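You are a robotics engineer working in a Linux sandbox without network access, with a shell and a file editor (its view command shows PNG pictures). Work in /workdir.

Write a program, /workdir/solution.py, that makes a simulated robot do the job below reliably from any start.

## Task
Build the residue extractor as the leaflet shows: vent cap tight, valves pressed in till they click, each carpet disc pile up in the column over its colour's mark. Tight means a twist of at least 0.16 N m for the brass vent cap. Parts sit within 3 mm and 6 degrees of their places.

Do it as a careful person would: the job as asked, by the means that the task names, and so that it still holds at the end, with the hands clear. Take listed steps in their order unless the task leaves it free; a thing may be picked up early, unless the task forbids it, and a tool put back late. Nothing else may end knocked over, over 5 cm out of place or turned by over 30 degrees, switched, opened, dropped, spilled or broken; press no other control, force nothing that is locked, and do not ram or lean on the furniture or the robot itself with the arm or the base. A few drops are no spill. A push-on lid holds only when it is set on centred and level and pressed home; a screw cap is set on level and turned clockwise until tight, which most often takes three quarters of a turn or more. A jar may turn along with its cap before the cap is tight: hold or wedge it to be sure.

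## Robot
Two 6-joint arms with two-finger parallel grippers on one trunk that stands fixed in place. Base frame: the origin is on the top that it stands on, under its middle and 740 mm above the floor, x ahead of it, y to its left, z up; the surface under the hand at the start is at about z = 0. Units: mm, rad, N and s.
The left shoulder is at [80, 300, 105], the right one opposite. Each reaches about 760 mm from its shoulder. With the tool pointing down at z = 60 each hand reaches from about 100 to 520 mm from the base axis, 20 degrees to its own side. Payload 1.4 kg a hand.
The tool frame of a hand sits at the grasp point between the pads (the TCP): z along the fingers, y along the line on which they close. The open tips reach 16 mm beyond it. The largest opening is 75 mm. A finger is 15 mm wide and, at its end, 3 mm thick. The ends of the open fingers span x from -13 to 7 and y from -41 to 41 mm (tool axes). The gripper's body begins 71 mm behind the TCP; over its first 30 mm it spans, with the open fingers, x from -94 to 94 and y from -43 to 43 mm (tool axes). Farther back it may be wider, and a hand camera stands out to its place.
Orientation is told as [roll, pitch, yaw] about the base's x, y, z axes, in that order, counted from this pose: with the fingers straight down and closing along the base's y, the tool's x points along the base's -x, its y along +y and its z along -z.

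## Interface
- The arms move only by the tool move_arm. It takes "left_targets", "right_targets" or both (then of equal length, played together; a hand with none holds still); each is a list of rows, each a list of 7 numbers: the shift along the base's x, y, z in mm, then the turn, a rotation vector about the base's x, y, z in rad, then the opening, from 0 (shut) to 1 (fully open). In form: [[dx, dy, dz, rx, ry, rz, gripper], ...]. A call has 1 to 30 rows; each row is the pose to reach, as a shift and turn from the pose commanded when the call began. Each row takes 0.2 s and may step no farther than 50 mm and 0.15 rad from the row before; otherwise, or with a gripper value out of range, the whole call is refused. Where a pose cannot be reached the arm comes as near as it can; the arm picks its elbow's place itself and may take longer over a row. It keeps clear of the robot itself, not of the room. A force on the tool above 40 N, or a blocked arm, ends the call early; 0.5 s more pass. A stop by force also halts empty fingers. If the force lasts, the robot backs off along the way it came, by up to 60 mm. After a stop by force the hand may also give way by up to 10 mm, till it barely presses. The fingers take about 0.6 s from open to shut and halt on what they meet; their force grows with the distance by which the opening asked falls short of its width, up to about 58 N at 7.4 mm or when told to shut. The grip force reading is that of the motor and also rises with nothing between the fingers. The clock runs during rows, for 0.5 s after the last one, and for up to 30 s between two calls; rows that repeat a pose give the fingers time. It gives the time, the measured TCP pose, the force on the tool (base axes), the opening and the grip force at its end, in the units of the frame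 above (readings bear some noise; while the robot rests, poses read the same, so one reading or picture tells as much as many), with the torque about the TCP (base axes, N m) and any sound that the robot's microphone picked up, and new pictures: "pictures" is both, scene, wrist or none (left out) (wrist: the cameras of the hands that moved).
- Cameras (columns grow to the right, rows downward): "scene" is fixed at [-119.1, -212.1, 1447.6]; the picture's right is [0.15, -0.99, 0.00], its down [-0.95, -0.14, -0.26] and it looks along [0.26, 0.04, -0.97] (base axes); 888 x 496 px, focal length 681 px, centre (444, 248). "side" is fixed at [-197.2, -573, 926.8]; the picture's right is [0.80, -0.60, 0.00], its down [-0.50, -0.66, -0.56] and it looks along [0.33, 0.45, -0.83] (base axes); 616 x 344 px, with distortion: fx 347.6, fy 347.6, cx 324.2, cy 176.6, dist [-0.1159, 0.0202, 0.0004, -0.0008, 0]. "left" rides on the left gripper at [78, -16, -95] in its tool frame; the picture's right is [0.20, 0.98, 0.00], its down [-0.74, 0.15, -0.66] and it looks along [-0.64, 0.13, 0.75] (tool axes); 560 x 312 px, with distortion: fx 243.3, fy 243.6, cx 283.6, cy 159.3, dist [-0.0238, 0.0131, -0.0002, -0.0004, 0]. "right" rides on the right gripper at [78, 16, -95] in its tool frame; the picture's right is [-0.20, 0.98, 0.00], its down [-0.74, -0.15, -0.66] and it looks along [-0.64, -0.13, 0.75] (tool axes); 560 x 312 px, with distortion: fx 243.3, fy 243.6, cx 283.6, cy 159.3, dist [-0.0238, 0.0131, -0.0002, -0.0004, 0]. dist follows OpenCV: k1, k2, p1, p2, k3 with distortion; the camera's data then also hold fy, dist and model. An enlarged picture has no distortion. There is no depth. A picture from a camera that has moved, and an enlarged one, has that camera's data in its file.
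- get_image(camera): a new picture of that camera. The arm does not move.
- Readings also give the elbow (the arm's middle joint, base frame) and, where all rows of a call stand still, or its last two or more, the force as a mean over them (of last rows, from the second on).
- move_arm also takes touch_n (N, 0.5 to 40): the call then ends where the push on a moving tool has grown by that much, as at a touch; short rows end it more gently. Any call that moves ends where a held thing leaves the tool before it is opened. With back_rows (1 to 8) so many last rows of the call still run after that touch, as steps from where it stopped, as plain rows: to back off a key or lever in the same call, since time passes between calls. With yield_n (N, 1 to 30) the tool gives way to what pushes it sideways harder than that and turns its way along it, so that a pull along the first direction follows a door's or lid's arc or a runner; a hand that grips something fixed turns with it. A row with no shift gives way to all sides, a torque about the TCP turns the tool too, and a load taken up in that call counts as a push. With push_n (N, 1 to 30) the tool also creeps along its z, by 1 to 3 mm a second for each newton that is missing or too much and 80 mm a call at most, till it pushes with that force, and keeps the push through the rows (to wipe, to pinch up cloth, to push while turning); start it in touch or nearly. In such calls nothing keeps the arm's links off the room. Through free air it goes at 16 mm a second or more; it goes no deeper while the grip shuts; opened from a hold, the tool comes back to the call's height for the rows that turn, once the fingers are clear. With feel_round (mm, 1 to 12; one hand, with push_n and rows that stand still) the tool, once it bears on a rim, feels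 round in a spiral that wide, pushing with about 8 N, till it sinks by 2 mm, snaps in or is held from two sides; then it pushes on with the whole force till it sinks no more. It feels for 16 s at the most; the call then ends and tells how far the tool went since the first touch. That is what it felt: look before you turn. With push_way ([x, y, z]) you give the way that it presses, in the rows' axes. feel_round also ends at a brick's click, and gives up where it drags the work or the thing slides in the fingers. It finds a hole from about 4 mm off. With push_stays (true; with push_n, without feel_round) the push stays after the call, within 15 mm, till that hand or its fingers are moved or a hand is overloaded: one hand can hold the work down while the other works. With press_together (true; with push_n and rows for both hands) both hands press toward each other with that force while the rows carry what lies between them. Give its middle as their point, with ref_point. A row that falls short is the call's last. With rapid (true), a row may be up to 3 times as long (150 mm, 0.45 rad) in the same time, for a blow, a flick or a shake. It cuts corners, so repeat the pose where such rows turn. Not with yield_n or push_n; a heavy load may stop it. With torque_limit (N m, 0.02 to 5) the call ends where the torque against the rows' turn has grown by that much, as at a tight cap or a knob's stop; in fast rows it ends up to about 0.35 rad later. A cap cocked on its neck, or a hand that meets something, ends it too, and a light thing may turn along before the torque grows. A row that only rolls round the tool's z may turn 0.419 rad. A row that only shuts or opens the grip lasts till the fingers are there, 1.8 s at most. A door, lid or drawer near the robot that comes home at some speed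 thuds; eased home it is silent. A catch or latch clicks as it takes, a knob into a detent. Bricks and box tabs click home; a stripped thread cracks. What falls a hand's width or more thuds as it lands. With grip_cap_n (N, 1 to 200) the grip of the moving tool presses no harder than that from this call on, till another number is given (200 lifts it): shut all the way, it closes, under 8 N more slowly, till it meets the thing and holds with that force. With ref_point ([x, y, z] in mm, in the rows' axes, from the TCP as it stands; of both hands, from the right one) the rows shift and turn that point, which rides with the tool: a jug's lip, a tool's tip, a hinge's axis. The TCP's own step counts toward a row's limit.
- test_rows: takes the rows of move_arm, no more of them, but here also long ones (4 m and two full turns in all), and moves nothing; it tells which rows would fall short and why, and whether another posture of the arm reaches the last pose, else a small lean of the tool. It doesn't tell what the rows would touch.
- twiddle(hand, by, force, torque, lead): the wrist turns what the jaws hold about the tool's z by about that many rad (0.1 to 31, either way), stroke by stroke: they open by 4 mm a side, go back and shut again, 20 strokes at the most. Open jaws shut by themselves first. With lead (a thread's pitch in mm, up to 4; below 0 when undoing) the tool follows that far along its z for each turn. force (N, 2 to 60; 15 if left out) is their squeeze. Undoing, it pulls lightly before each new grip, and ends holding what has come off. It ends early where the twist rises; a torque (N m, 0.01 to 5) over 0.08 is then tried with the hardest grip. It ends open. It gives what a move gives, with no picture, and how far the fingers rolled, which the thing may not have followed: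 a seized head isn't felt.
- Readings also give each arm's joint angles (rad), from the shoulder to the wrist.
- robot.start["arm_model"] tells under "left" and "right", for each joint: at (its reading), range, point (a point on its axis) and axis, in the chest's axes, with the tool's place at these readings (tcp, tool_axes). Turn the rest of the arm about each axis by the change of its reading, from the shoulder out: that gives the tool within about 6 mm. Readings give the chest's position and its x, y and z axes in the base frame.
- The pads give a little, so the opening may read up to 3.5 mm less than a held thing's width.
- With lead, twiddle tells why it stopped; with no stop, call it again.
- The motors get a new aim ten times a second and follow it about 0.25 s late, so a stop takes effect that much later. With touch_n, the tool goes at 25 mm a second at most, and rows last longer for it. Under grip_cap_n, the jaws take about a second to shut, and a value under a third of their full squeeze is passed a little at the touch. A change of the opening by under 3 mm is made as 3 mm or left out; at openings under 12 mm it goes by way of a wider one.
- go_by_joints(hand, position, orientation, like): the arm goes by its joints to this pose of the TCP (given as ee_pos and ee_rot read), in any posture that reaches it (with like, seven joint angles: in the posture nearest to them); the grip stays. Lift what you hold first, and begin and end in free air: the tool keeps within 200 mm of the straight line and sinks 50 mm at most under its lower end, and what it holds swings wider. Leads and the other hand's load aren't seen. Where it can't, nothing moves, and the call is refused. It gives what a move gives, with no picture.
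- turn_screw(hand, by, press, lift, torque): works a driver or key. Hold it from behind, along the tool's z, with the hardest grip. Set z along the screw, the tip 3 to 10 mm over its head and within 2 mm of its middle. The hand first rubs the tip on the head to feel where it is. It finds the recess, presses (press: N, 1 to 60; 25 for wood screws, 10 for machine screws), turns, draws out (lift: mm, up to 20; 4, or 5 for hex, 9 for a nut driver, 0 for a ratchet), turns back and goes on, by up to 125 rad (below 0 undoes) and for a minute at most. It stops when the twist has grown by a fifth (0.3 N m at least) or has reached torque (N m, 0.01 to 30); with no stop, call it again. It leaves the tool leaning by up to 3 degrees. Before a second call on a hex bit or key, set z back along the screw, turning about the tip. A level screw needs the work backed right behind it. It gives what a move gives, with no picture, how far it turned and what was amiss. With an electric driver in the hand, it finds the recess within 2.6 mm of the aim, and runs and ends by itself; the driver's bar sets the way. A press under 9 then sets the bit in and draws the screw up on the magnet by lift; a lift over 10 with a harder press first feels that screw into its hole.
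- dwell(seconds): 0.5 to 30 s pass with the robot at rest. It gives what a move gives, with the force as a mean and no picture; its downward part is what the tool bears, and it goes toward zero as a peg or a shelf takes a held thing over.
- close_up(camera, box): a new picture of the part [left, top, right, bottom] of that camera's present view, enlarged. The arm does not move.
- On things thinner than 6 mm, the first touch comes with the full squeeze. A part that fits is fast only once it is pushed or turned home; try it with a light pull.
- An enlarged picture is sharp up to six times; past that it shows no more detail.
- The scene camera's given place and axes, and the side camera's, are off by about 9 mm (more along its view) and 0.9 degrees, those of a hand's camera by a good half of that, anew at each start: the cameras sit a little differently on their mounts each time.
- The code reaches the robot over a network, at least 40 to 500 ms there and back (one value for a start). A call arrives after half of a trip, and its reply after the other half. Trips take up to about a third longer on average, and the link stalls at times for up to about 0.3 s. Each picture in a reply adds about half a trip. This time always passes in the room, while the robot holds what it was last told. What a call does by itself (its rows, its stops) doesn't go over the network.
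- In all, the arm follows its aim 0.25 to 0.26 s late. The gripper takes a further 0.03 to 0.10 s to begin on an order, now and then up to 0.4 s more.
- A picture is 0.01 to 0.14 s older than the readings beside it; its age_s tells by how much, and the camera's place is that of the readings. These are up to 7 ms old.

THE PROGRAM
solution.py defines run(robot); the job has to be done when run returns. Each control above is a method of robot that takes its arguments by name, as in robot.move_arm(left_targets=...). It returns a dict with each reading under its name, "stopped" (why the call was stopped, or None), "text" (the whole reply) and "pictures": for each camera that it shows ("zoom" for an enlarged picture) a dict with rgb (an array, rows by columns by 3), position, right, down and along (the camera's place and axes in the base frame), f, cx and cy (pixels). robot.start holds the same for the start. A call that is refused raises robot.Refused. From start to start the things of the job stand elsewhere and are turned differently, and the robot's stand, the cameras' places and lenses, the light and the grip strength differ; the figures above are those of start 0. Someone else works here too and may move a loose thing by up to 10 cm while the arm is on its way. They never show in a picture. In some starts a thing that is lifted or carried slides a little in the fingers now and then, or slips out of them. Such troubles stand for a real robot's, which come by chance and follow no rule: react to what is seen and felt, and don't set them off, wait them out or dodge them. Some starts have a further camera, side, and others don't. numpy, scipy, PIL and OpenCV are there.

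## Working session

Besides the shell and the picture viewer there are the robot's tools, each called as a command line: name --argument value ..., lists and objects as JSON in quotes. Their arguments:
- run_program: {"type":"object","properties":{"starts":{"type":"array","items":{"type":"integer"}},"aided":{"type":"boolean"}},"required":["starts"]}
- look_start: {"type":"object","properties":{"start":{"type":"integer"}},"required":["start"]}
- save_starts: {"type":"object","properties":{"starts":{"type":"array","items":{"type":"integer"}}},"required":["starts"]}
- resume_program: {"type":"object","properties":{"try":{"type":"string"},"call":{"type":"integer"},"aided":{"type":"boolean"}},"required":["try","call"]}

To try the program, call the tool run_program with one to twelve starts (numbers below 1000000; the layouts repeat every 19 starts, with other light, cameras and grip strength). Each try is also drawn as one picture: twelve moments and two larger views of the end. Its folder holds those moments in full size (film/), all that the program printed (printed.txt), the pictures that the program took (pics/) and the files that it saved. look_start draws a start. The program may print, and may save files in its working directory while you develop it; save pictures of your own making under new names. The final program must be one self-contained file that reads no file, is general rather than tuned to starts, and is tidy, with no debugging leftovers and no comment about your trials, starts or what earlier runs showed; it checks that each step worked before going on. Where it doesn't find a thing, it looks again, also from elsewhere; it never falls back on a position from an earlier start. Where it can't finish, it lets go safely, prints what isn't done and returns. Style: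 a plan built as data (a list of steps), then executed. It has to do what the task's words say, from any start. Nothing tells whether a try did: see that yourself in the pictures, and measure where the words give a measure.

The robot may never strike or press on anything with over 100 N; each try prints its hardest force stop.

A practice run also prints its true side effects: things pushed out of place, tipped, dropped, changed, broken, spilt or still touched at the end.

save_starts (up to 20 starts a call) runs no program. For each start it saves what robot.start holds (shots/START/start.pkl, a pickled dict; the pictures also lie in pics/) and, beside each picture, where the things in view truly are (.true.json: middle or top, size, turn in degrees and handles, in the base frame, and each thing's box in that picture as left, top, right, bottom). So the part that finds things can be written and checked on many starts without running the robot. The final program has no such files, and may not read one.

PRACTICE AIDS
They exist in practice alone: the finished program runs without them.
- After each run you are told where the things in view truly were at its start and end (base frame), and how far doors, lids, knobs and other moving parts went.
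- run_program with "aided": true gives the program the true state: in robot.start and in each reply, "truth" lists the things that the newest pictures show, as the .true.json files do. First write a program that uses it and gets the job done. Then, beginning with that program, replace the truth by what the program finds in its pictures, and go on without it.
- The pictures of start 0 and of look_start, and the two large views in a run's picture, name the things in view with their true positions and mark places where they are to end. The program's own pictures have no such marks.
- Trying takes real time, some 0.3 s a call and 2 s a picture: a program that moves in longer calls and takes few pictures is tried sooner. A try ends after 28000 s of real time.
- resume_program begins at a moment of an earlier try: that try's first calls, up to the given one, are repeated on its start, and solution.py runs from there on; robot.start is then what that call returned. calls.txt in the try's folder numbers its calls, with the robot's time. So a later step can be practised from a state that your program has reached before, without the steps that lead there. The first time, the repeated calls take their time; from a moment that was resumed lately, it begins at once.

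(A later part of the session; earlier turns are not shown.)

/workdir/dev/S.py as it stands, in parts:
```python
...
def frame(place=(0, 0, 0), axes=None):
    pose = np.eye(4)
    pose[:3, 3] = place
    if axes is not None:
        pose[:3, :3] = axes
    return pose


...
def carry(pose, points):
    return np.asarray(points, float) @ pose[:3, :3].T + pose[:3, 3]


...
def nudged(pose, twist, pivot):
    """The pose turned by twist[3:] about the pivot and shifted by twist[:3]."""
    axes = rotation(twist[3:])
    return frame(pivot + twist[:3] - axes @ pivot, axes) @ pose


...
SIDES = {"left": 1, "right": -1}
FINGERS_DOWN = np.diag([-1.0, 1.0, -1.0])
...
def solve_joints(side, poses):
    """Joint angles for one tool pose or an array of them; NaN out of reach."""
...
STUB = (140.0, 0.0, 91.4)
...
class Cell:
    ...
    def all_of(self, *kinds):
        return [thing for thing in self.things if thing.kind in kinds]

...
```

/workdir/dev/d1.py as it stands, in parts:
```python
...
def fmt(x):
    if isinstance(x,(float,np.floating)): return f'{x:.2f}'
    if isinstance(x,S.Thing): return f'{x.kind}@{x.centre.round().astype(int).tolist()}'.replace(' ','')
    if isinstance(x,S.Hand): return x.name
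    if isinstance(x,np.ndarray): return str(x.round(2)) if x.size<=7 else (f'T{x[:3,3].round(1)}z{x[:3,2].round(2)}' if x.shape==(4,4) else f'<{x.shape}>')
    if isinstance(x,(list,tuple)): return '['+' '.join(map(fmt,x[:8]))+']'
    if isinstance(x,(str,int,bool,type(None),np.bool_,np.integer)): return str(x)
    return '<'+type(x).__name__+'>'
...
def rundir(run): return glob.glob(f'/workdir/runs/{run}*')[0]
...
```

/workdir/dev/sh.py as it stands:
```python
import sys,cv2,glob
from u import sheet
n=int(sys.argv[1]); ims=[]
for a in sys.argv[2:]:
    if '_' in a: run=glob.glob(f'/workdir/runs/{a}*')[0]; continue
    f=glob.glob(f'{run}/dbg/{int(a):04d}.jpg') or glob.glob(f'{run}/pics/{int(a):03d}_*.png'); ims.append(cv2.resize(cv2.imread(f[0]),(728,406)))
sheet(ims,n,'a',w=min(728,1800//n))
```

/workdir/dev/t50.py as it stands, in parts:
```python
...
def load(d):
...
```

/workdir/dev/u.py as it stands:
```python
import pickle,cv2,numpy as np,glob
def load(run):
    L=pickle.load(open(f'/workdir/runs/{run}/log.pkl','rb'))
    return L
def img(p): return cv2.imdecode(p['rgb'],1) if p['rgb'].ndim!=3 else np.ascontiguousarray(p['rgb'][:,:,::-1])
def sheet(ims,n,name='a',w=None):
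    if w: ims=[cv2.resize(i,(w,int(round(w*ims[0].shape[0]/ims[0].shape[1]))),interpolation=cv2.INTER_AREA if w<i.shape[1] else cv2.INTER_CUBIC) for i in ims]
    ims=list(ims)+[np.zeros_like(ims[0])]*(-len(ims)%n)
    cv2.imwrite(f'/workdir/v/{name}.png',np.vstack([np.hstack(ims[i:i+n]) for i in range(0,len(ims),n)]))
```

```bash
cd /workdir/runs; awk '/=====/{p=1} p' 019_start221/out.txt | grep -v "  ok " | grep -v "     fit "| cut -c1-170 | head -150
```

```text
[158 254s] ===== set the vent cap on cpu 69.33
[158 254s]   PICK left cap@[456,237,8] final lean 40 h 10 cost 0.03 0.00
[160 263s]   recheck left cap@[456,237,8]
[161 263s]       group 3 m 0.56 n 323 sur 7 [-0.1  2.4 -1.6 -0.1 -0.2  0.6]
[161 263s]   confirm left cap@[456,237,8] 0.48
[166 268s]     steer [ 0.6  1.  -1. ] [ 0.1 -0.6  0.2] -> [ 0.7  0.4 -0.6] in 2
[167 270s]     pinch 26.60 of 27.40 F 16.80
[168 272s]   insert left <Seat> <Stance>
[170 281s]   face right <(12, 3)> <function> [[-1.15  0.6   1.15  0.7  -0.07 -0.08] [-1.15  0.6   1.24  0.6  -0.07 -0.08]] -> True
[170 281s]   watchers left <Seat> <Stance> -> [left right]
[172 281s]       NOFIT right rack m 0.38/0.40 n 228 sur 14 0.6px [ 1.  -6.6 -7.9 -0.7  0.6 -0.6]
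[174 281s]     placing cap aside 2.67 lean 1.70 depth -10.61 seen [base cap]
[174 281s]   TROUBLE the cap has slid too far in the fingers
[174 281s] ===== set the vent cap on cpu 70.83
[174 281s]   recover
[175 284s]   back_off left
[176 287s]   back_off right
[176 287s]   set_aside left
[177 290s]   set_down left <Stance>
[183 299s]   confirm left cap@[222,-283,8] 0.48
[184 299s]   PICK right cap@[222,-283,8] final lean 16 h 10 cost 0.03 0.00
[187 310s]   recheck right cap@[222,-283,8]
[188 310s]   confirm right cap@[222,-283,8] 0.48
[193 316s]     steer [ 1.4 -0.4  1.2] [-0.2 -0.3  0.2] -> [ 0.3 -0.3  0.1] in 2
[194 318s]     pinch 26.60 of 27.40 F 17.30
[195 320s]   insert right <Seat> <Stance>
[197 330s]   face left <(12, 3)> <function> [[ 0.42 -0.19  1.98  1.06 -0.04 -0.12] [ 0.41 -0.17  2.07  0.97 -0.04 -0.12]] -> True
[197 330s]   watchers right <Seat> <Stance> -> [right left]
[198 330s]       NOFIT right rack m 0.38/0.39 n 280 sur 1 0.7px [ 1.2 -1.7 -0.8 -0.1  0.  -0.3]
[199 330s]       group 4 m 0.60 n 344 sur 7 [ 1.8 -1.9  7.2 -0.6 -0.   0.3]
[201 330s]     placing cap aside 27.08 lean 0.83 depth -17.20 seen [base cap]
[201 330s]   line_up right [right left] <Seat>
[208 339s]     steer [ 26.5   4.6 -14.4] [0.6 0.1 0. ] -> [-0.1 -0.1  0.2] in 7
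[210 339s]     placing cap aside 0.71 lean 3.83 depth -2.74 seen [base cap]
[217 347s]     steer [-0.6 -0.5  0.3] [2.  2.8 0. ] -> [0.1 0.3 0.1] in 7
[219 347s]     placing cap aside 0.66 lean 3.82 depth -2.85 seen [base cap]
[226 355s]     steer [ 0.6 -0.2  0.1] [2.  2.7 0. ] -> [ 0.1  0.1 -0.2] in 7
[228 355s]     placing cap aside 0.46 lean 4.08 depth -3.05 seen [base cap]
[231 359s]     steer [ 0.1  0.4 -0.1] [2.2 2.9 0. ] -> [ 0.1  0.  -0. ] in 3
[233 359s]     placing cap aside 0.35 lean 4.02 depth -3.12 seen [base cap]
[237 364s]     steer [ 0.3 -0.  -0.1] [2.1 2.9 0. ] -> [ 0.1  0.  -0.2] in 4
[239 364s]     placing cap aside 0.25 lean 4.49 depth -2.72 seen [base cap]
[246 372s]     steer [0.1 0.2 0.3] [2.2 3.4 0. ] -> [ 0.1  0.  -0. ] in 7
[248 372s]     placing cap aside 0.14 lean 4.83 depth -3.06 seen [base cap]
[251 374s]     placing cap aside 0.38 lean 3.88 depth 2.39 seen [base cap]
[251 374s]   enter right [right left] <Seat> -> True
[256 380s]     placing cap aside 0.13 lean 0.62 depth 6.66 seen [base cap]
[256 380s]   verify [right left] <Seat> cap@[318,-191,92] [5 13] -> True
[256 380s] ===== screw the vent cap tight cpu 74.58
[264 395s]     steer [-1.4 -1.5 -0.1] [-0.2  0.3 -0.7] -> [-0.4 -0.3 -0.5] in 2
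[265 398s]     pinch 26.50 of 27.40 F 16.90
[268 405s]   stroke right cap@[319,-191,93] <Grip> <(26, 4, 4)> -> 0.09
[271 413s]     placing cap aside 0.19 lean 1.07 depth 7.06 seen [base cap]
[275 417s]     steer [ 1.6 -0.  -1.3] [-1.   0.5  0.2] -> [ 0.7 -0.4 -0.8] in 3
[276 419s]     pinch 26.60 of 27.40 F 17.60
[279 427s]   stroke right cap@[320,-191,92] <Grip> <(26, 4, 4)> -> 0.10
[282 435s]     placing cap aside 0.26 lean 1.08 depth 7.93 seen [base cap]
[286 439s]     steer [-3.2 -0.2 -0.7] [-1.   0.5  0.7] -> [ 0.  -0.2 -0.9] in 3
[287 441s]     pinch 26.60 of 27.40 F 17.30
[290 449s]   stroke right cap@[320,-191,91] <Grip> <(26, 4, 4)> -> 0.05
[293 457s]     placing cap aside 0.35 lean 1.03 depth 8.72 seen [base cap]
[296 459s]     steer [-1.1  3.   2.7] [-0.8  0.2  1. ] -> [-0.  -0.4  0.4] in 2
[297 461s]     pinch 26.30 of 27.40 F 17.70
[300 470s]   stroke right cap@[320,-191,91] <Grip> <(26, 4, 4)> -> 0.08
[303 477s]     placing cap aside 0.45 lean 1.08 depth 9.39 seen [base cap]
[306 480s]     steer [-0.9  3.1 -2.7] [-1.1  0.8  1.1] -> [0.1 0.3 0.4] in 2
[307 482s]     pinch 26.30 of 27.40 F 17.60
[310 490s]   stroke right cap@[320,-191,90] <Grip> <(26, 4, 4)> -> 0.09
[313 498s]     placing cap aside 0.60 lean 1.00 depth 10.15 seen [base cap]
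[316 501s]     steer [-0.2  2.  -1.6] [-1.1  0.8  0.9] -> [-0.  -0.5  0.6] in 2
[317 503s]     pinch 26.50 of 27.40 F 17.50
[320 511s]   stroke right cap@[320,-191,89] <Grip> <(26, 4, 4)> -> 0.21
[323 519s]     placing cap aside 0.75 lean 0.97 depth 10.79 seen [base cap]
[327 523s]     steer [ 1.6 -0.6 -1.3] [-1.2  0.8  0.7] -> [ 0.1 -0.1  0.7] in 3
[328 525s]     pinch 26.50 of 27.40 F 17.50
[331 533s]   stroke right cap@[320,-191,89] <Grip> <(26, 4, 4)> -> 0.28
[334 541s]     placing cap aside 0.80 lean 0.99 depth 11.08 seen [base cap]
[335 541s]     steer [-0.4  0.2 -0.8] [-1.2  0.5  0.2] -> [-0.4  0.2 -0.8] in 0
[337 544s]     placing cap aside 0.81 lean 1.04 depth 11.17 seen [base cap]
[337 544s]   verify [right] <Seat> cap@[320,-191,88] [9.50 13] -> True
[337 544s] ===== put the rack into the tank cpu 76.59
[337 544s]   PICK right rack@[431,23,31] final lean 24 h 53 cost 0.05 0.05
[338 550s]   recheck right rack@[431,23,31]
[339 550s]   confirm right rack@[431,23,31] 0.48
[345 557s]     steer [ 0.2  0.6 -3.7] [-0.2  0.2  0.1] -> [-0.6 -0.5  0.4] in 3
[346 558s]     pinch 5.20 of 5.60 F 58.10
[347 560s]   insert right <Seat> <Stance>
[349 567s]   face left <(14, 3)> <function> [[0.85 0.14 1.54 1.18 0.26 0.7 ] [0.85 0.13 1.89 0.81 0.27 0.7 ]] -> True
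[349 567s]   watchers right <Seat> <Stance> -> [right left]
[353 567s]     placing rack aside 5.48 lean 2.48 depth -13.11 seen [base rack]
[353 567s]   line_up right [right left] <Seat>
[360 576s]     steer [  4.9   2.2 -10.2] [ 1.9 -2.4 -0. ] -> [-0.8 -0.1 -0.6] in 7
[362 576s]     placing rack aside 1.22 lean 2.49 depth -3.80 seen [base rack]
[368 583s]     steer [-1.2 -0.1 -0.8] [ 2.4 -1.9  0.1] -> [-0.1 -0.2  0.4] in 6
[370 583s]     placing rack aside 0.07 lean 2.60 depth -2.70 seen [base rack]
[377 591s]     steer [-0.1 -0.   0.3] [ 2.3 -2.1  0.1] -> [-0.1 -0.6 -0.4] in 7
[379 591s]     placing rack aside 0.75 lean 2.43 depth -3.54 seen [base rack]
[386 599s]     steer [-0.7  0.2 -0.5] [ 2.3 -1.9  0.1] -> [-0.  -0.1  1.8] in 7
[388 599s]     placing rack aside 0.18 lean 3.06 depth 0.21 seen [base rack]
[395 607s]     steer [-0.1 -0.1  3.2] [ 2.7 -2.4  0.1] -> [-1. -0. -1.] in 7
[397 607s]     placing rack aside 1.02 lean 1.61 depth -4.49 seen [base rack]
[404 615s]     steer [-1.   0.1 -1.5] [ 1.6 -1.4  0.1] -> [-0.1 -0.3  0.3] in 7
[406 615s]     placing rack aside 0.61 lean 1.83 depth -2.47 seen [base rack]
[409 618s]     placing rack aside 0.65 lean 3.50 depth 6.89 seen [base rack]
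[409 618s]   enter right [right left] <Seat> -> False
[410 620s]   line_up right [right left] <Seat>
[417 628s]     steer [0.3 1.1 6.4] [ 3.2 -2.8  0.1] -> [-0.7 -0.4 -0.7] in 7
[419 628s]     placing rack aside 1.07 lean 2.03 depth -4.47 seen [base rack]
[426 636s]     steer [-0.4 -0.8 -1.5] [ 1.8 -1.8  0.1] -> [-0.3  0.  -0.8] in 7
[428 636s]     placing rack aside 1.17 lean 1.80 depth -3.13 seen [base rack]
[429 637s]     steer [-0.8  0.9 -0.1] [ 1.9 -1.4  0.2] -> [ 0.   0.  -0.1] in 1
[431 637s]     placing rack aside 0.11 lean 1.78 depth -3.07 seen [base rack]
[431 637s]     steer [ 0.   0.1 -0.1] [ 1.7 -1.6  0.1] -> [ 0.   0.1 -0.1] in 0
[433 637s]     placing rack aside 0.13 lean 1.76 depth -3.09 seen [base rack]
[433 637s]     steer [ 0.   0.  -0.1] [ 1.7 -1.5  0.1] -> [ 0.   0.  -0.1] in 0
[435 637s]     placing rack aside 0.15 lean 1.75 depth -3.11 seen [base rack]
[435 637s]     steer [ 0.   0.  -0.1] [ 1.7 -1.5  0.1] -> [ 0.   0.  -0.1] in 0
[437 637s]     placing rack aside 0.16 lean 1.75 depth -3.13 seen [base rack]
[440 642s]     placing rack aside 0.43 lean 3.60 depth 7.29 seen [base rack]
[440 642s]   enter right [right left] <Seat> -> False
[441 644s]   line_up right [right left] <Seat>
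[448 652s]     steer [1. 1. 7.] [ 3.3 -3.   0.1] -> [ 0.2 -0.6  0.2] in 7
[450 652s]     placing rack aside 0.50 lean 2.51 depth -2.50 seen [base rack]
[454 656s]     steer [-0.1 -0.3  0.5] [ 2.3 -2.   0.1] -> [-0.1 -0.2  0. ] in 4
[456 656s]     placing rack aside 0.53 lean 2.37 depth -3.32 seen [base rack]
[463 664s]     steer [-0.1 -0.3 -0.3] [ 2.2 -1.9  0.1] -> [ 0.5 -0.7  0.1] in 7
[465 664s]     placing rack aside 1.18 lean 2.47 depth -2.77 seen [base rack]
[466 666s]     steer [ 0.9 -0.7  0.2] [ 2.1 -2.2  0. ] -> [0.1 0.  0.1] in 1
[468 666s]     placing rack aside 0.28 lean 2.44 depth -3.02 seen [base rack]
[469 668s]     steer [-0.2  0.2 -0. ] [ 2.3 -1.9  0.1] -> [-0.1  0.   0. ] in 1
[471 668s]     placing rack aside 0.33 lean 2.42 depth -2.99 seen [base rack]
[471 668s]     steer [ 0.1 -0.2  0. ] [ 2.2 -2.   0.1] -> [ 0.1 -0.2  0. ] in 0
[473 668s]     placing rack aside 0.36 lean 2.42 depth -3.01 seen [base rack]
[476 671s]     placing rack aside 0.24 lean 3.84 depth 5.03 seen [base rack]
[476 671s]   enter right [right left] <Seat> -> False
[477 673s]   line_up right [right left] <Seat>
[484 681s]     steer [ 0.4 -0.3  3.1] [ 3.2 -2.9  0. ] -> [0.1 0.1 0.9] in 7
[486 681s]     placing rack aside 0.10 lean 3.01 depth -2.62 seen [base rack]
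[489 684s]     steer [-0.   0.1  0.4] [ 2.7 -2.3  0.1] -> [ 0.  -0.2  0.3] in 3
[491 684s]     placing rack aside 0.17 lean 3.00 depth -2.71 seen [base rack]
[492 686s]     steer [-0.   0.   0.3] [ 2.7 -2.3  0.1] -> [-0.1 -0.1  0.1] in 1
[494 686s]     placing rack aside 0.21 lean 2.93 depth -2.79 seen [base rack]
[494 686s]     steer [-0.  -0.1  0.2] [ 2.6 -2.3  0.1] -> [-0.  -0.1  0.2] in 0
[496 686s]     placing rack aside 0.19 lean 2.94 depth -2.79 seen [base rack]
[496 686s]     steer [-0.  -0.   0.2] [ 2.6 -2.3  0.1] -> [-0.  -0.   0.2] in 0
[498 686s]     placing rack aside 0.17 lean 2.94 depth -2.78 seen [base rack]
[498 686s]     steer [-0.  -0.   0.2] [ 2.6 -2.3  0.1] -> [-0.  -0.   0.2] in 0
[500 686s]     placing rack aside 0.16 lean 2.95 depth -2.78 seen [base rack]
[503 690s]     placing rack aside 0.30 lean 3.97 depth 3.08 seen [base rack]
[503 690s]   enter right [right left] <Seat> -> False
```

```bash
cd /workdir/dev; cat > t55.py <<'E'
from d1 import *
import sys
np.set_printoptions(precision=3)
run=sys.argv[1]; L=pickle.load(open(rundir(run)+'/log.pkl','rb'))
for n in map(int,sys.argv[2:]):
    m,k,r=L[n-1]
    print(n,m,{a:(np.array(b)[[0,-1]].round(2).tolist(),len(b)) if 'targets' in a else b for a,b in k.items()})
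    for h in('left','right'):
        if h+'_targets' in k or k.get('hand')==h: print('   ',r[h+'_ee_pos'],r[h+'_joint angles'],r[h+'_force'],r['time_s'],r['text'].split('\n')[-1][:200])
E
python t55.py 019_start214 88 89 92 93 94; python t55.py 019_start221 194 195 196 197; python sh.py 3 019_start214 91 93 019_start221 173 174 200 201
```

```text
88 close_up {'camera': 'right', 'box': [147.57379131143426, 14.410297800493097, 430.9457635449673, 172.28896804489005]}
89 move_arm {'right_targets': ([[-21.5, 16.49, -24.05, 0.06, 0.05, -0.07, 0.58], [-132.91, 75.9, -87.14, 0.31, 0.32, -0.45, 0.58]], 11)}
    [99.5, 14.1, 70.8] [1.454, 0.11, 0.0, 1.915, 0.85, 1.559, -0.106] [1.1, 1.0, 3.0] 148.5 chest axes: [[1.0, 0.0, 0.0], [0.0, 1.0, 0.0], [0.0, 0.0, 1.0]]
92 move_arm {'right_targets': ([[1.84, -6.13, -5.95, -0.03, -0.01, 0.04, 0.58], [-4.68, -0.54, -41.33, -0.0, 0.01, 0.01, 0.58]], 11)}
    [87.5, 12.5, 52.3] [1.471, 0.133, 0.0, 1.962, 0.798, 1.527, -0.082] [1.3, -0.2, 3.7] 150.7 chest axes: [[1.0, 0.0, 0.0], [0.0, 1.0, 0.0], [0.0, 0.0, 1.0]]
93 close_up {'camera': 'right', 'box': [221.2877207346187, 70.57127906485749, 373.2136705884311, 155.215736840553]}
94 move_arm {'right_targets': ([[-3.42, 6.78, 23.6, 0.03, 0.01, 0.01, 0.58], [-2.55, -0.54, 37.31, -0.0, 0.01, 0.0, 0.58]], 6)}
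    [79.6, 18.3, 81.3] [1.482, 0.113, 0.0, 1.868, 0.897, 1.499, -0.07] [0.8, 1.7, -0.1] 152.8 chest axes: [[1.0, 0.0, 0.0], [0.0, 1.0, 0.0], [0.0, 0.0, 1.0]]
194 move_arm {'right_targets': ([[0.0, -0.0, 0.0, 0.0, 0.0, 0.0, 0.0], [0.0, -0.0, 0.0, 0.0, 0.0, 0.0, 0.0]], 2), 'grip_cap_n': 20}
    [214.5, -280.9, 18.4] [0.155, -0.452, 0.0, 2.583, 0.812, 1.745, 0.585] [1.0, -0.5, 0.0] 317.9 chest axes: [[1.0, 0.0, 0.0], [0.0, 1.0, 0.0], [0.0, 0.0, 1.0]]
195 move_arm {'right_targets': ([[1.42, 0.48, 12.79, 0.0, -0.01, 0.0, 0.0], [-0.17, 0.22, 40.36, 0.0, -0.0, 0.0, 0.0]], 7), 'grip_cap_n': 20}
    [214.8, -280.3, 55.7] [0.157, -0.496, 0.0, 2.454, 0.984, 1.745, 0.585] [-0.3, -0.8, -2.9] 319.9 chest axes: [[1.0, 0.0, 0.0], [0.0, 1.0, 0.0], [0.0, 0.0, 1.0]]
196 move_arm {'right_targets': ([[4.69, 6.96, 6.87, 0.01, 0.01, 0.09, 0.0], [73.19, 79.44, 65.83, 0.02, 0.0, 1.05, 0.0]], 20), 'grip_cap_n': 20}
    [286.6, -202.2, 126.1] [0.414, -0.175, 0.0, 1.967, 1.087, 1.532, -0.182] [0.6, -0.9, -0.2] 324.6 chest axes: [[1.0, 0.0, 0.0], [0.0, 1.0, 0.0], [0.0, 0.0, 1.0]]
197 move_arm {'left_targets': ([[16.21, -3.49, 4.26, 0.03, 0.0, -0.08, 1.0], [-1.85, -533.16, 5.22, 0.71, -0.28, -2.27, 1.0]], 22), 'grip_cap_n': 20}
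    [258.6, -94.3, 170.5] [1.243, 0.098, 0.0, 1.751, 0.525, 1.747, -0.82] [-0.1, -0.6, 0.4] 329.7 chest axes: [[1.0, 0.0, 0.0], [0.0, 1.0, 0.0], [0.0, 0.0, 1.0]]
```

View /workdir/v/a.png

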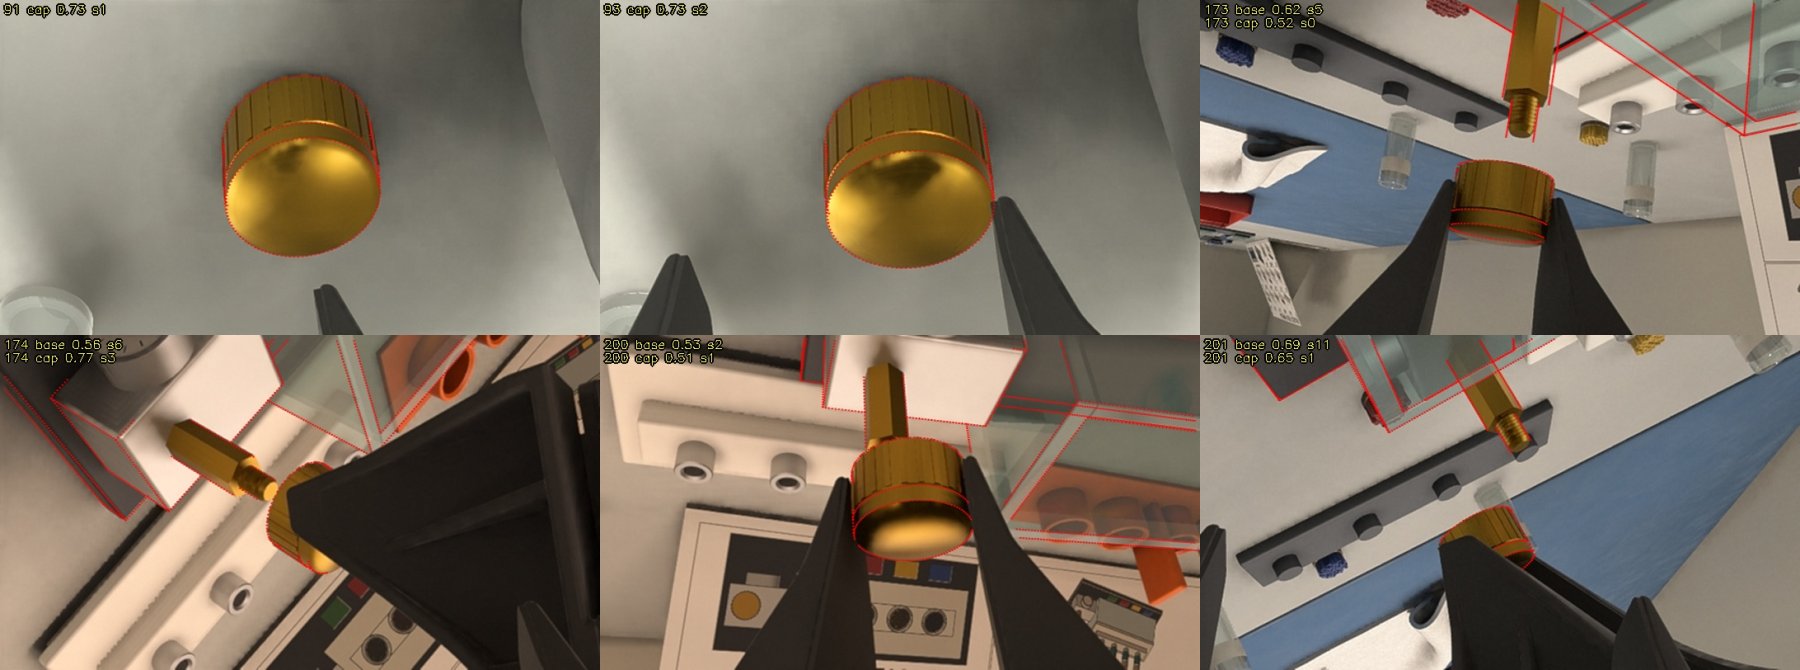

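```bash
cd /workdir/dev; cat > t56.py <<'E'
from d1 import *
import sys
np.set_printoptions(precision=0)
run=sys.argv[1]; L=pickle.load(open(rundir(run)+'/log.pkl','rb')); h=sys.argv[2]; a,b=map(int,sys.argv[3:5]); side=SIDES[h]; cmd=None
def P(p,r): return frame(p,Rotation.from_euler('xyz',r).as_matrix()@FINGERS_DOWN)
for n,(m,k,r) in enumerate(L,1):
    if m=='go_by_joints' and k['hand']==h: cmd=P(k['position'],k['orientation'])
    elif h+'_targets' in k: row=np.array(k[h+'_targets'][-1][:6]); cmd=nudged(cmd,row,cmd[:3,3])
    else: continue
    me=P(r[h+'_ee_pos'],r[h+'_ee_rot'])
    if r['stopped']: cmd=me
    ex=[l for l in r['text'].split('\n') if not l.startswith(('left','right','time_s','chest','head pan'))]
    if a<=n<=b: print(n,m[:4],len(k.get(h+'_targets',[])),me[:3,3],'cmd-meas',(cmd-me)[:3,3],'mrad',1000*(solve_joints(side,cmd)-solve_joints(side,me)),'q',solve_joints(side,me).round(2).tolist(),ex or '')
E
python t56.py 019_start214 right 0 110; python t56.py 019_start221 right 150 212
```

```text
3 go_b 0 [ 400. -292.  122.] cmd-meas [-0.  0. -0.] mrad [ 0. -0.  1. -0.  0.  0.] q [0.01, 0.45, 1.29, 1.41, -0.02, 0.02] 
4 move 14 [ 206. -483.  164.] cmd-meas [ 1. -2. -0.] mrad [-3. 11. -5. -6. -1.  2.] q [-0.9, -0.56, 2.15, 0.91, 0.0, -0.0] 
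13 move 7 [ 255. -435.  160.] cmd-meas [ 1. -1.  4.] mrad [ 1. -7. -5. -4.  1.  1.] q [-0.6, -0.54, 2.16, 0.9, 0.0, -0.0] 
31 move 19 [226. -80. 168.] cmd-meas [1. 0. 0.] mrad [ 2.  1. -2. -0.  5.  0.] q [0.95, -0.02, 1.66, 1.27, 0.05, 0.04] 
33 move 14 [230. -75. 169.] cmd-meas [-0.  0.  3.] mrad [ 2. -8. -4.  1.  2. -2.] q [1.29, -0.02, 1.79, 1.25, 0.44, -0.85] 
37 move 30 [220. -80. 161.] cmd-meas [0. 2. 2.] mrad [-10. -21.  23. -29. -24.  19.] q [0.68, -0.18, 1.9, 1.11, -0.24, 0.75] 
38 move 8 [236. -74. 179.] cmd-meas [-0.  0.  2.] mrad [ 2. -4. -4.  2.  2.  3.] q [0.56, -0.21, 1.93, 1.07, -0.39, 1.07] 
41 move 15 [ 254. -429.  166.] cmd-meas [ 3. -1. -0.] mrad [  2.   6.   0. -12.   2.   1.] q [-0.62, -0.58, 2.16, 0.91, -0.03, 0.06] 
42 move 30 [327.  49. 190.] cmd-meas [ 1. -1. -2.] mrad [  4.  15. -16.  23.  15. -22.] q [1.0, 0.36, 1.19, 1.14, -0.01, -0.96] 
43 move 11 [173. 180. 161.] cmd-meas [ 1.  1. -0.] mrad [ -3.  12. -20.  13.  -5.  -3.] q [1.42, 0.59, 0.96, 1.19, -0.01, -1.24] 
51 move 26 [ 290. -414.  140.] cmd-meas [ 2. -1. -0.] mrad [-4.  5. -3. -5. -4. -2.] q [-0.25, -0.29, 2.05, 1.15, 0.06, -1.54] 
59 move 20 [ 255. -435.  165.] cmd-meas [ 2. -1.  1.] mrad [ 1.  8. -7. -1. -1. -1.] q [-0.63, -0.56, 2.16, 0.89, -0.01, 0.06] 
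72 move 24 [   5. -146.  165.] cmd-meas [ 1.  1. -0.] mrad [-4.  7. -1. -3. -1. -5.] q [1.52, -0.61, 2.12, 1.38, -0.14, 1.17] 
78 move 16 [ 361. -150.  156.] cmd-meas [-2.  1.  0.] mrad [ 3. -3.  4.  3. -2.  5.] q [0.27, 0.22, 1.49, 1.27, -0.24, 0.62] 
83 move 23 [ 326. -174.  135.] cmd-meas [-1.  0.  3.] mrad [  2. -13.   1.   1.   0.  -3.] q [0.66, 0.03, 1.79, 1.19, 0.17, -0.99] 
86 move 13 [214. -54. 150.] cmd-meas [ 0.  0. -1.] mrad [-1.  1.  2. -4. -1. -2.] q [1.23, 0.07, 1.69, 1.28, 0.21, -0.77] 
89 move 11 [100.  14.  71.] cmd-meas [-18.   8.  -8.] mrad [ 29.   7.  29. -65. -32.  98.] q [1.45, 0.11, 1.91, 0.85, -0.01, -0.11] 
92 move 11 [88. 12. 52.] cmd-meas [-11.   9. -31.] mrad [  21.   33.   98. -177.   -9.   78.] q [1.47, 0.13, 1.96, 0.8, -0.04, -0.08] 
94 move 6 [80. 18. 81.] cmd-meas [ -5.   3. -23.] mrad [  15.    7.   88. -120.   12.   70.] q [1.48, 0.11, 1.87, 0.9, -0.07, -0.07] 
97 move 11 [78. 11. 71.] cmd-meas [ -3.  11. -52.] mrad [   6.   56.  156. -267.    5.   55.] q [1.49, 0.12, 1.91, 0.88, -0.06, -0.05] 
99 move 17 [ 77.  -0. 204.] cmd-meas [ -2.  11. -40.] mrad [   5.  -63.  240. -244.    2.   40.] q [1.49, 0.18, 1.29, 1.51, -0.06, -0.08] 
100 move 14 [ 78.   1. 206.] cmd-meas [   1.   17. -148.] mrad [  -65.  -269.   945. -1032.  -179.  -185.] q [1.49, 0.18, 1.29, 1.51, -0.06, -0.09] 
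103 move 29 [ 78.   1. 207.] cmd-meas [   2.   17. -187.] mrad [  -72.  -206.  1059. -1212.  -183.  -184.] q [1.49, 0.18, 1.29, 1.51, -0.06, -0.09] 
105 move 28 [ 78.   1. 207.] cmd-meas [ 182. -432.  -45.] mrad [-2106.  -732.   882.  -631.    33.   167.] q [1.49, 0.18, 1.28, 1.51, -0.06, -0.09] 
156 move 18 [ 222. -114.  145.] cmd-meas [1. 0. 0.] mrad [-1. -2. -0. -3. -1. -1.] q [0.47, -0.11, 1.95, 1.19, -0.47, 0.48] 
159 move 17 [ 256. -433.  162.] cmd-meas [ 1.  1. -1.] mrad [  8.  -8.  11. -10.   6.   6.] q [-0.59, -0.52, 2.13, 0.93, -0.01, -0.07] 
170 move 13 [ 214. -256.  181.] cmd-meas [-0.  0.  1.] mrad [-2. -2. -3.  4. -4. -2.] q [-0.49, -0.5, 2.13, 1.43, -0.8, -0.24] 
177 move 13 [ 252. -431.  158.] cmd-meas [ 1. -0.  2.] mrad [ 5.  5. -8.  2.  4.  5.] q [-0.59, -0.54, 2.16, 0.92, -0.01, -0.07] 
187 move 11 [ 210. -285.   56.] cmd-meas [2. 2. 1.] mrad [ 6. -3. -1. -5. -1.  9.] q [0.14, -0.5, 2.45, 1.01, 0.18, 0.57] 
190 move 10 [ 213. -280.   17.] cmd-meas [1. 0. 1.] mrad [ 3. -2. -1. -1.  2. -4.] q [0.16, -0.44, 2.58, 0.82, 0.17, 0.59] 
192 move 2 [ 214. -281.   18.] cmd-meas [1. 1. 1.] mrad [ 4. -3. -1. -3.  2.  5.] q [0.15, -0.44, 2.58, 0.81, 0.17, 0.58] 
193 move 2 [ 214. -281.   18.] cmd-meas [1. 0. 1.] mrad [ 2. -3. -1. -3.  3.  3.] q [0.16, -0.45, 2.58, 0.81, 0.18, 0.59] 
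194 move 2 [ 214. -281.   18.] cmd-meas [1. 0. 1.] mrad [ 1. -3. -1. -3.  3.  3.] q [0.16, -0.45, 2.58, 0.81, 0.18, 0.59] 
195 move 7 [ 215. -280.   56.] cmd-meas [ 1. -0.  4.] mrad [ -1.  -4. -13.  12.   2.   3.] q [0.16, -0.49, 2.45, 0.98, 0.18, 0.59] 
196 move 20 [ 287. -202.  126.] cmd-meas [ 2.  1. -1.] mrad [  3.   4.   0. -10.   4.   4.] q [0.41, -0.17, 1.97, 1.09, -0.04, -0.18] 
202 move 5 [ 310. -198.  109.] cmd-meas [4. 1. 2.] mrad [  1.   5. -11.  -6.   2. -11.] q [0.42, -0.09, 1.96, 1.01, -0.04, -0.31] 
203 move 4 [ 313. -197.  111.] cmd-meas [3. 1. 2.] mrad [ 3.  2. -7. -4.  4. -0.] q [0.42, -0.09, 1.95, 1.01, -0.04, -0.33] 
204 move 2 [ 313. -197.  112.] cmd-meas [3. 1. 2.] mrad [ 3.  1. -6. -5.  4. -4.] q [0.42, -0.09, 1.95, 1.01, -0.04, -0.33] 
205 move 2 [ 314. -197.  111.] cmd-meas [2. 1. 2.] mrad [ 3. -0. -5. -5.  4. -1.] q [0.42, -0.09, 1.95, 1.01, -0.04, -0.34] 
206 move 2 [ 314. -197.  112.] cmd-meas [2. 2. 2.] mrad [ 4. -0. -5. -6.  2. -1.] q [0.42, -0.09, 1.95, 1.01, -0.04, -0.34] 
207 move 2 [ 313. -197.  112.] cmd-meas [3. 1. 2.] mrad [ 3. -0. -6. -5.  5. -4.] q [0.42, -0.09, 1.95, 1.01, -0.04, -0.33] 
208 move 2 [ 314. -197.  112.] cmd-meas [2. 1. 2.] mrad [ 4. -0. -6. -5.  4. -2.] q [0.41, -0.09, 1.95, 1.01, -0.04, -0.34] 
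211 move 2 [ 314. -197.  112.] cmd-meas [2. 1. 2.] mrad [ 2. -1. -6. -1.  3. -3.] q [0.42, -0.09, 1.95, 1.01, -0.04, -0.34] 
212 move 2 [ 312. -198.  112.] cmd-meas [2. 1. 2.] mrad [ 3. -1. -6. -3.  3. -6.] q [0.42, -0.09, 1.95, 1.01, -0.04, -0.34] 
```

```bash
cd /workdir/dev; cat > t57.py <<'E'
from d1 import *
import sys
run=sys.argv[1]; a,b=map(int,sys.argv[2:4]); kinds=sys.argv[4:]
for f in sorted(glob.glob(rundir(run)+'/snap/*.pkl')):
    n=int(f[-8:-4])
    if a<=n<=b:
        c,name,k=pickle.load(open(f,'rb'))
        print(n,name,*[k+fmt(t.pose) for k in kinds for t in c.all_of(k)[:1]],'stub',carry(c.all_of('base')[0].pose,STUB).round(1),*[h.name[0]+fmt(h.pose)+(fmt(h.load.local) if h.load else '') for h in c.hands if h.load or h.name==name])
E
python t57.py 019_start221 158 211 cap; grep -n "" /workdir/runs/019_start221/out.txt | awk -F'[][ ]' '$2>=183 && $2<=201' | cut -c1-150
```

```text
158 right capT[456.2 236.8   0. ]z[0.   0.01 1.  ] stub [ 292.5 -199.    91.4] rT[ 223.4 -111.8  145. ]z[-0.09  0.46 -0.89]
161 left capT[456.2 236.9   0. ]z[0.   0.01 1.  ] stub [ 292.6 -198.9   91.4] lT[448.2 242.5  55.5]z[ 0.55 -0.32 -0.77]
162 left capT[456.  236.9   0. ]z[0.   0.01 1.  ] stub [ 292.5 -198.9   91.4] lT[446.5 240.8  55.9]z[ 0.54 -0.32 -0.77]
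164 left capT[455.7 237.    0. ]z[0. 0. 1.] stub [ 292.5 -198.9   91.4] lT[446.5 240.9  20.2]z[ 0.55 -0.33 -0.77]
171 left capT[ 291.3 -200.3  106.4]z[-0.    0.01  1.  ] stub [ 292.5 -199.    91.4] lT[ 286.5 -191.9  126.1]z[ 0.32 -0.56 -0.77]T[ 5.3  0.  21.2]z[-0.64 -0.   -0.77]
172 right capT[ 289.6 -201.4  103.8]z[0.   0.01 1.  ] stub [ 292.5 -198.9   91.4] lT[ 285.  -193.   123.5]z[ 0.31 -0.56 -0.77]T[ 5.3  0.  21.2]z[-0.64 -0.   -0.77] rT[ 217.2 -258.3  180.6]z[ 0.42  0.58 -0.7 ]
173 left capT[ 290.9 -200.8  103.8]z[0.   0.01 1.  ] stub [ 294.6 -196.5   91.3] lT[ 286.3 -192.4  123.5]z[ 0.31 -0.56 -0.77]T[ 5.3  0.  21.2]z[-0.64 -0.   -0.77]
174 right capT[ 290.9 -200.8  103.8]z[0.   0.01 1.  ] stub [ 294.6 -196.5   91.3] lT[ 286.3 -192.4  123.5]z[ 0.31 -0.56 -0.77]T[ 5.3  0.  21.2]z[-0.64 -0.   -0.77] rT[ 217.2 -255.6  184. ]z[ 0.42  0.59 -0.69]
179 left capT[ 223.  -279.5   39.4]z[-0.01  0.    1.  ] stub [ 292.9 -195.8   91. ] lT[ 222.9 -272.5   58.1]z[ 0.01 -0.67 -0.75]T[ 7.2  0.  18.6]z[-0.67 -0.   -0.75]
180 left capT[ 223.7 -279.5   37.8]z[-0.01 -0.    1.  ] stub [ 293.1 -195.9   91. ] lT[ 223.5 -272.5   56.5]z[ 0.01 -0.66 -0.75]T[ 7.2  0.  18.6]z[-0.67 -0.   -0.75]
184 left capT[ 221.9 -282.7    0. ]z[0. 0. 1.] stub [ 293.1 -195.9   91. ] lT[ 223.3 -276.8   53.2]z[ 0.   -0.64 -0.77]
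188 right capT[ 222.  -282.8    0. ]z[0.01 0.01 1.  ] stub [ 293.1 -195.9   91. ] rT[ 218.  -281.6   58.2]z[ 0.23 -0.14 -0.96]
189 right capT[ 222.1 -282.8    0. ]z[0.01 0.01 1.  ] stub [ 293.1 -195.8   90.9] rT[ 215.2 -282.5   56.6]z[ 0.22 -0.15 -0.96]
191 right capT[ 222.9 -281.1   -0. ]z[0.01 0.01 1.  ] stub [ 293.  -195.8   90.9] rT[ 219.4 -278.3   17.8]z[ 0.23 -0.14 -0.96]
198 right capT[ 292.4 -195.8  108.8]z[-0.01 -0.    1.  ] stub [ 293.1 -195.8   90.9] rT[ 287.7 -198.6  126.6]z[ 0.24  0.15 -0.96]T[-0.1 -0.  18.6]z[-0.28  0.   -0.96]
199 left capT[ 291.6 -195.2  108.9]z[-0.01 -0.01  1.  ] stub [ 317.4 -190.9   91. ] lT[258.1 -89.5 164.8]z[ 0.36 -0.59 -0.72] rT[ 287.  -198.   126.6]z[ 0.24  0.15 -0.96]T[-0.1 -0.  18.6]z[-0.28  0.   -0.96]
200 right capT[ 291.6 -195.1  109. ]z[-0.01 -0.01  1.  ] stub [ 317.6 -190.7   91.1] rT[ 287.  -197.9  126.7]z[ 0.24  0.15 -0.96]T[-0.1 -0.  18.6]z[-0.28  0.   -0.96]
201 left capT[ 291.6 -195.1  109. ]z[-0.01 -0.01  1.  ] stub [ 317.6 -190.7   91.1] lT[257.3 -88.7 160.1]z[ 0.35 -0.59 -0.73] rT[ 287.  -197.9  126.7]z[ 0.24  0.15 -0.96]T[-0.1 -0.  18.6]z[-0.28  0.   -0.96]
209 right capT[ 317.9 -190.8   93.7]z[-0.04  0.03  1.  ] stub [ 317.8 -190.8   90.9] rT[ 313.3 -193.3  112.4]z[ 0.25  0.15 -0.96]T[ 0.5 -0.1 19.4]z[-0.28  0.01 -0.96]
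210 left capT[ 317.9 -190.8   93.7]z[-0.04  0.03  1.  ] stub [ 317.8 -190.8   90.9] lT[257.4 -88.9 159.7]z[ 0.35 -0.59 -0.73] rT[ 313.3 -193.3  112.4]z[ 0.25  0.15 -0.96]T[ 0.5 -0.1 19.4]z[-0.28  0.01 -0.96]
333:[183 299s]   confirm left cap@[222,-283,8] 0.48
334:[184 299s]       fit left cap m 0.65/0.66 n 272 sur 2 5.4px [ 0.2 -0.2  0.4 -0.9  1.  -0.1]
335:[184 299s]   PICK right cap@[222,-283,8] final lean 16 h 10 cost 0.03 0.00
336:[187 310s]   recheck right cap@[222,-283,8]
337:[188 310s]       fit right lid m 0.39/0.51 WIDE n 255 sur 5 1.1px [ 8.   3.5  3.5  0.4 -0.7  1.9]
338:[188 310s]       fit right strip m 0.72/0.71 n 198 sur 2 1.0px [ 1.   0.5  0.3 -0.1  0.2  0.2]
339:[188 310s]   confirm right cap@[222,-283,8] 0.48
340:[189 310s]       fit right cap m 0.67/0.67 n 269 sur 3 5.2px [ 0.9  2.  -0.1  0.1  0.3 -0. ]
341:[189 310s]       fit right disc m 0.48/0.62 WIDE n 50 sur 1 1.2px [ 1.2 -1.1 -2.5  0.5  0.6 -0. ]
342:[189 310s]       fit right vial m 0.39/0.38 n 130 sur 1 1.5px [-0.3 -0.3  0.5 -0.1  0.5 -0. ]
343:[191 313s]       fit right cap m 0.68/0.68 n 272 sur 2 5.9px [ 2.  -0.2  1.  -0.4 -0.3 -0.2]
344:[193 316s]     steer [ 1.4 -0.4  1.2] [-0.2 -0.3  0.2] -> [ 0.3 -0.3  0.1] in 2
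345:[194 318s]     pinch 26.60 of 27.40 F 17.30
346:[195 320s]   insert right <Seat> <Stance>
347:[197 330s]   face left <(12, 3)> <function> [[ 0.42 -0.19  1.98  1.06 -0.04 -0.12] [ 0.41 -0.17  2.07  0.97 -0.04 -0.12]] -> True
348:[197 330s]   watchers right <Seat> <Stance> -> [right left]
349:[198 330s]       NOFIT right rack m 0.38/0.39 n 280 sur 1 0.7px [ 1.2 -1.7 -0.8 -0.1  0.  -0.3]
350:[198 330s]       fit right base m 0.20/0.51 WIDE n 451 sur 18 1.2px [15.3  2.5 -0.5 -0.3  0.3  5.3]
351:[198 330s]       fit right lid m 0.60/0.59 n 264 sur 0 0.9px [ 0.6  0.3  0.2  0.1 -0.1 -0.3]
352:[198 330s]       fit right plate m 0.46/0.49 n 99 sur 1 0.7px [-0.5 -0.  -0.1  0.   0.1 -0.2]
353:[198 330s]       fit right leaflet m 0.80/0.83 n 148 sur 3 0.6px [ 0.1 -1.8 -0.8  0.   0.1  0.6]
354:[198 330s]       fit right strip m 0.67/0.69 n 146 sur 2 1.7px [-1.5 -0.6  0.1  0.   0.2 -0.1]
355:[199 330s]       group 4 m 0.60 n 344 sur 7 [ 1.8 -1.9  7.2 -0.6 -0.   0.3]
356:[199 330s]       fit left lid m 0.49/0.51 n 221 sur 2 0.9px [ 1.4 -0.9  2.  -0.2 -0.1  0.1]
357:[199 330s]       fit left base m 0.58/0.59 n 237 sur 4 1.7px [-0.7  0.4  1.  -0.1  0.3  0.3]
358:[199 330s]       fit left strip m 0.66/0.67 n 129 sur 1 0.6px [-0.2 -0.1 -0.  -0.   0.1  0. ]
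359:[199 330s]       fit left foot m 0.81/0.84 n 53 sur 1 0.7px [-0.3 -0.4  0.8  0.   0.1  0.1]
360:[201 330s]       fit right base m 0.53/0.53 n 272 sur 2 2.5px [ 0.6  0.1 -0.4  0.1 -0.  -0.1]
361:[201 330s]       fit right cap m 0.51/0.51 n 139 sur 1 4.0px [-0.5 -0.4 -0.8 -0.5 -0.2 -0. ]
362:[201 330s]       fit left base m 0.69/0.74 n 490 sur 11 4.6px [-0.2  0.5  1.   0.2  0.3  0.1]
363:[201 330s]       fit left cap m 0.65/0.67 n 67 sur 1 2.8px [ 0.4  0.1 -0.3 -0.3 -0.2  0. ]
364:[201 330s]     placing cap aside 27.08 lean 0.83 depth -17.20 seen [base cap]
365:[201 330s]   line_up right [right left] <Seat>
```

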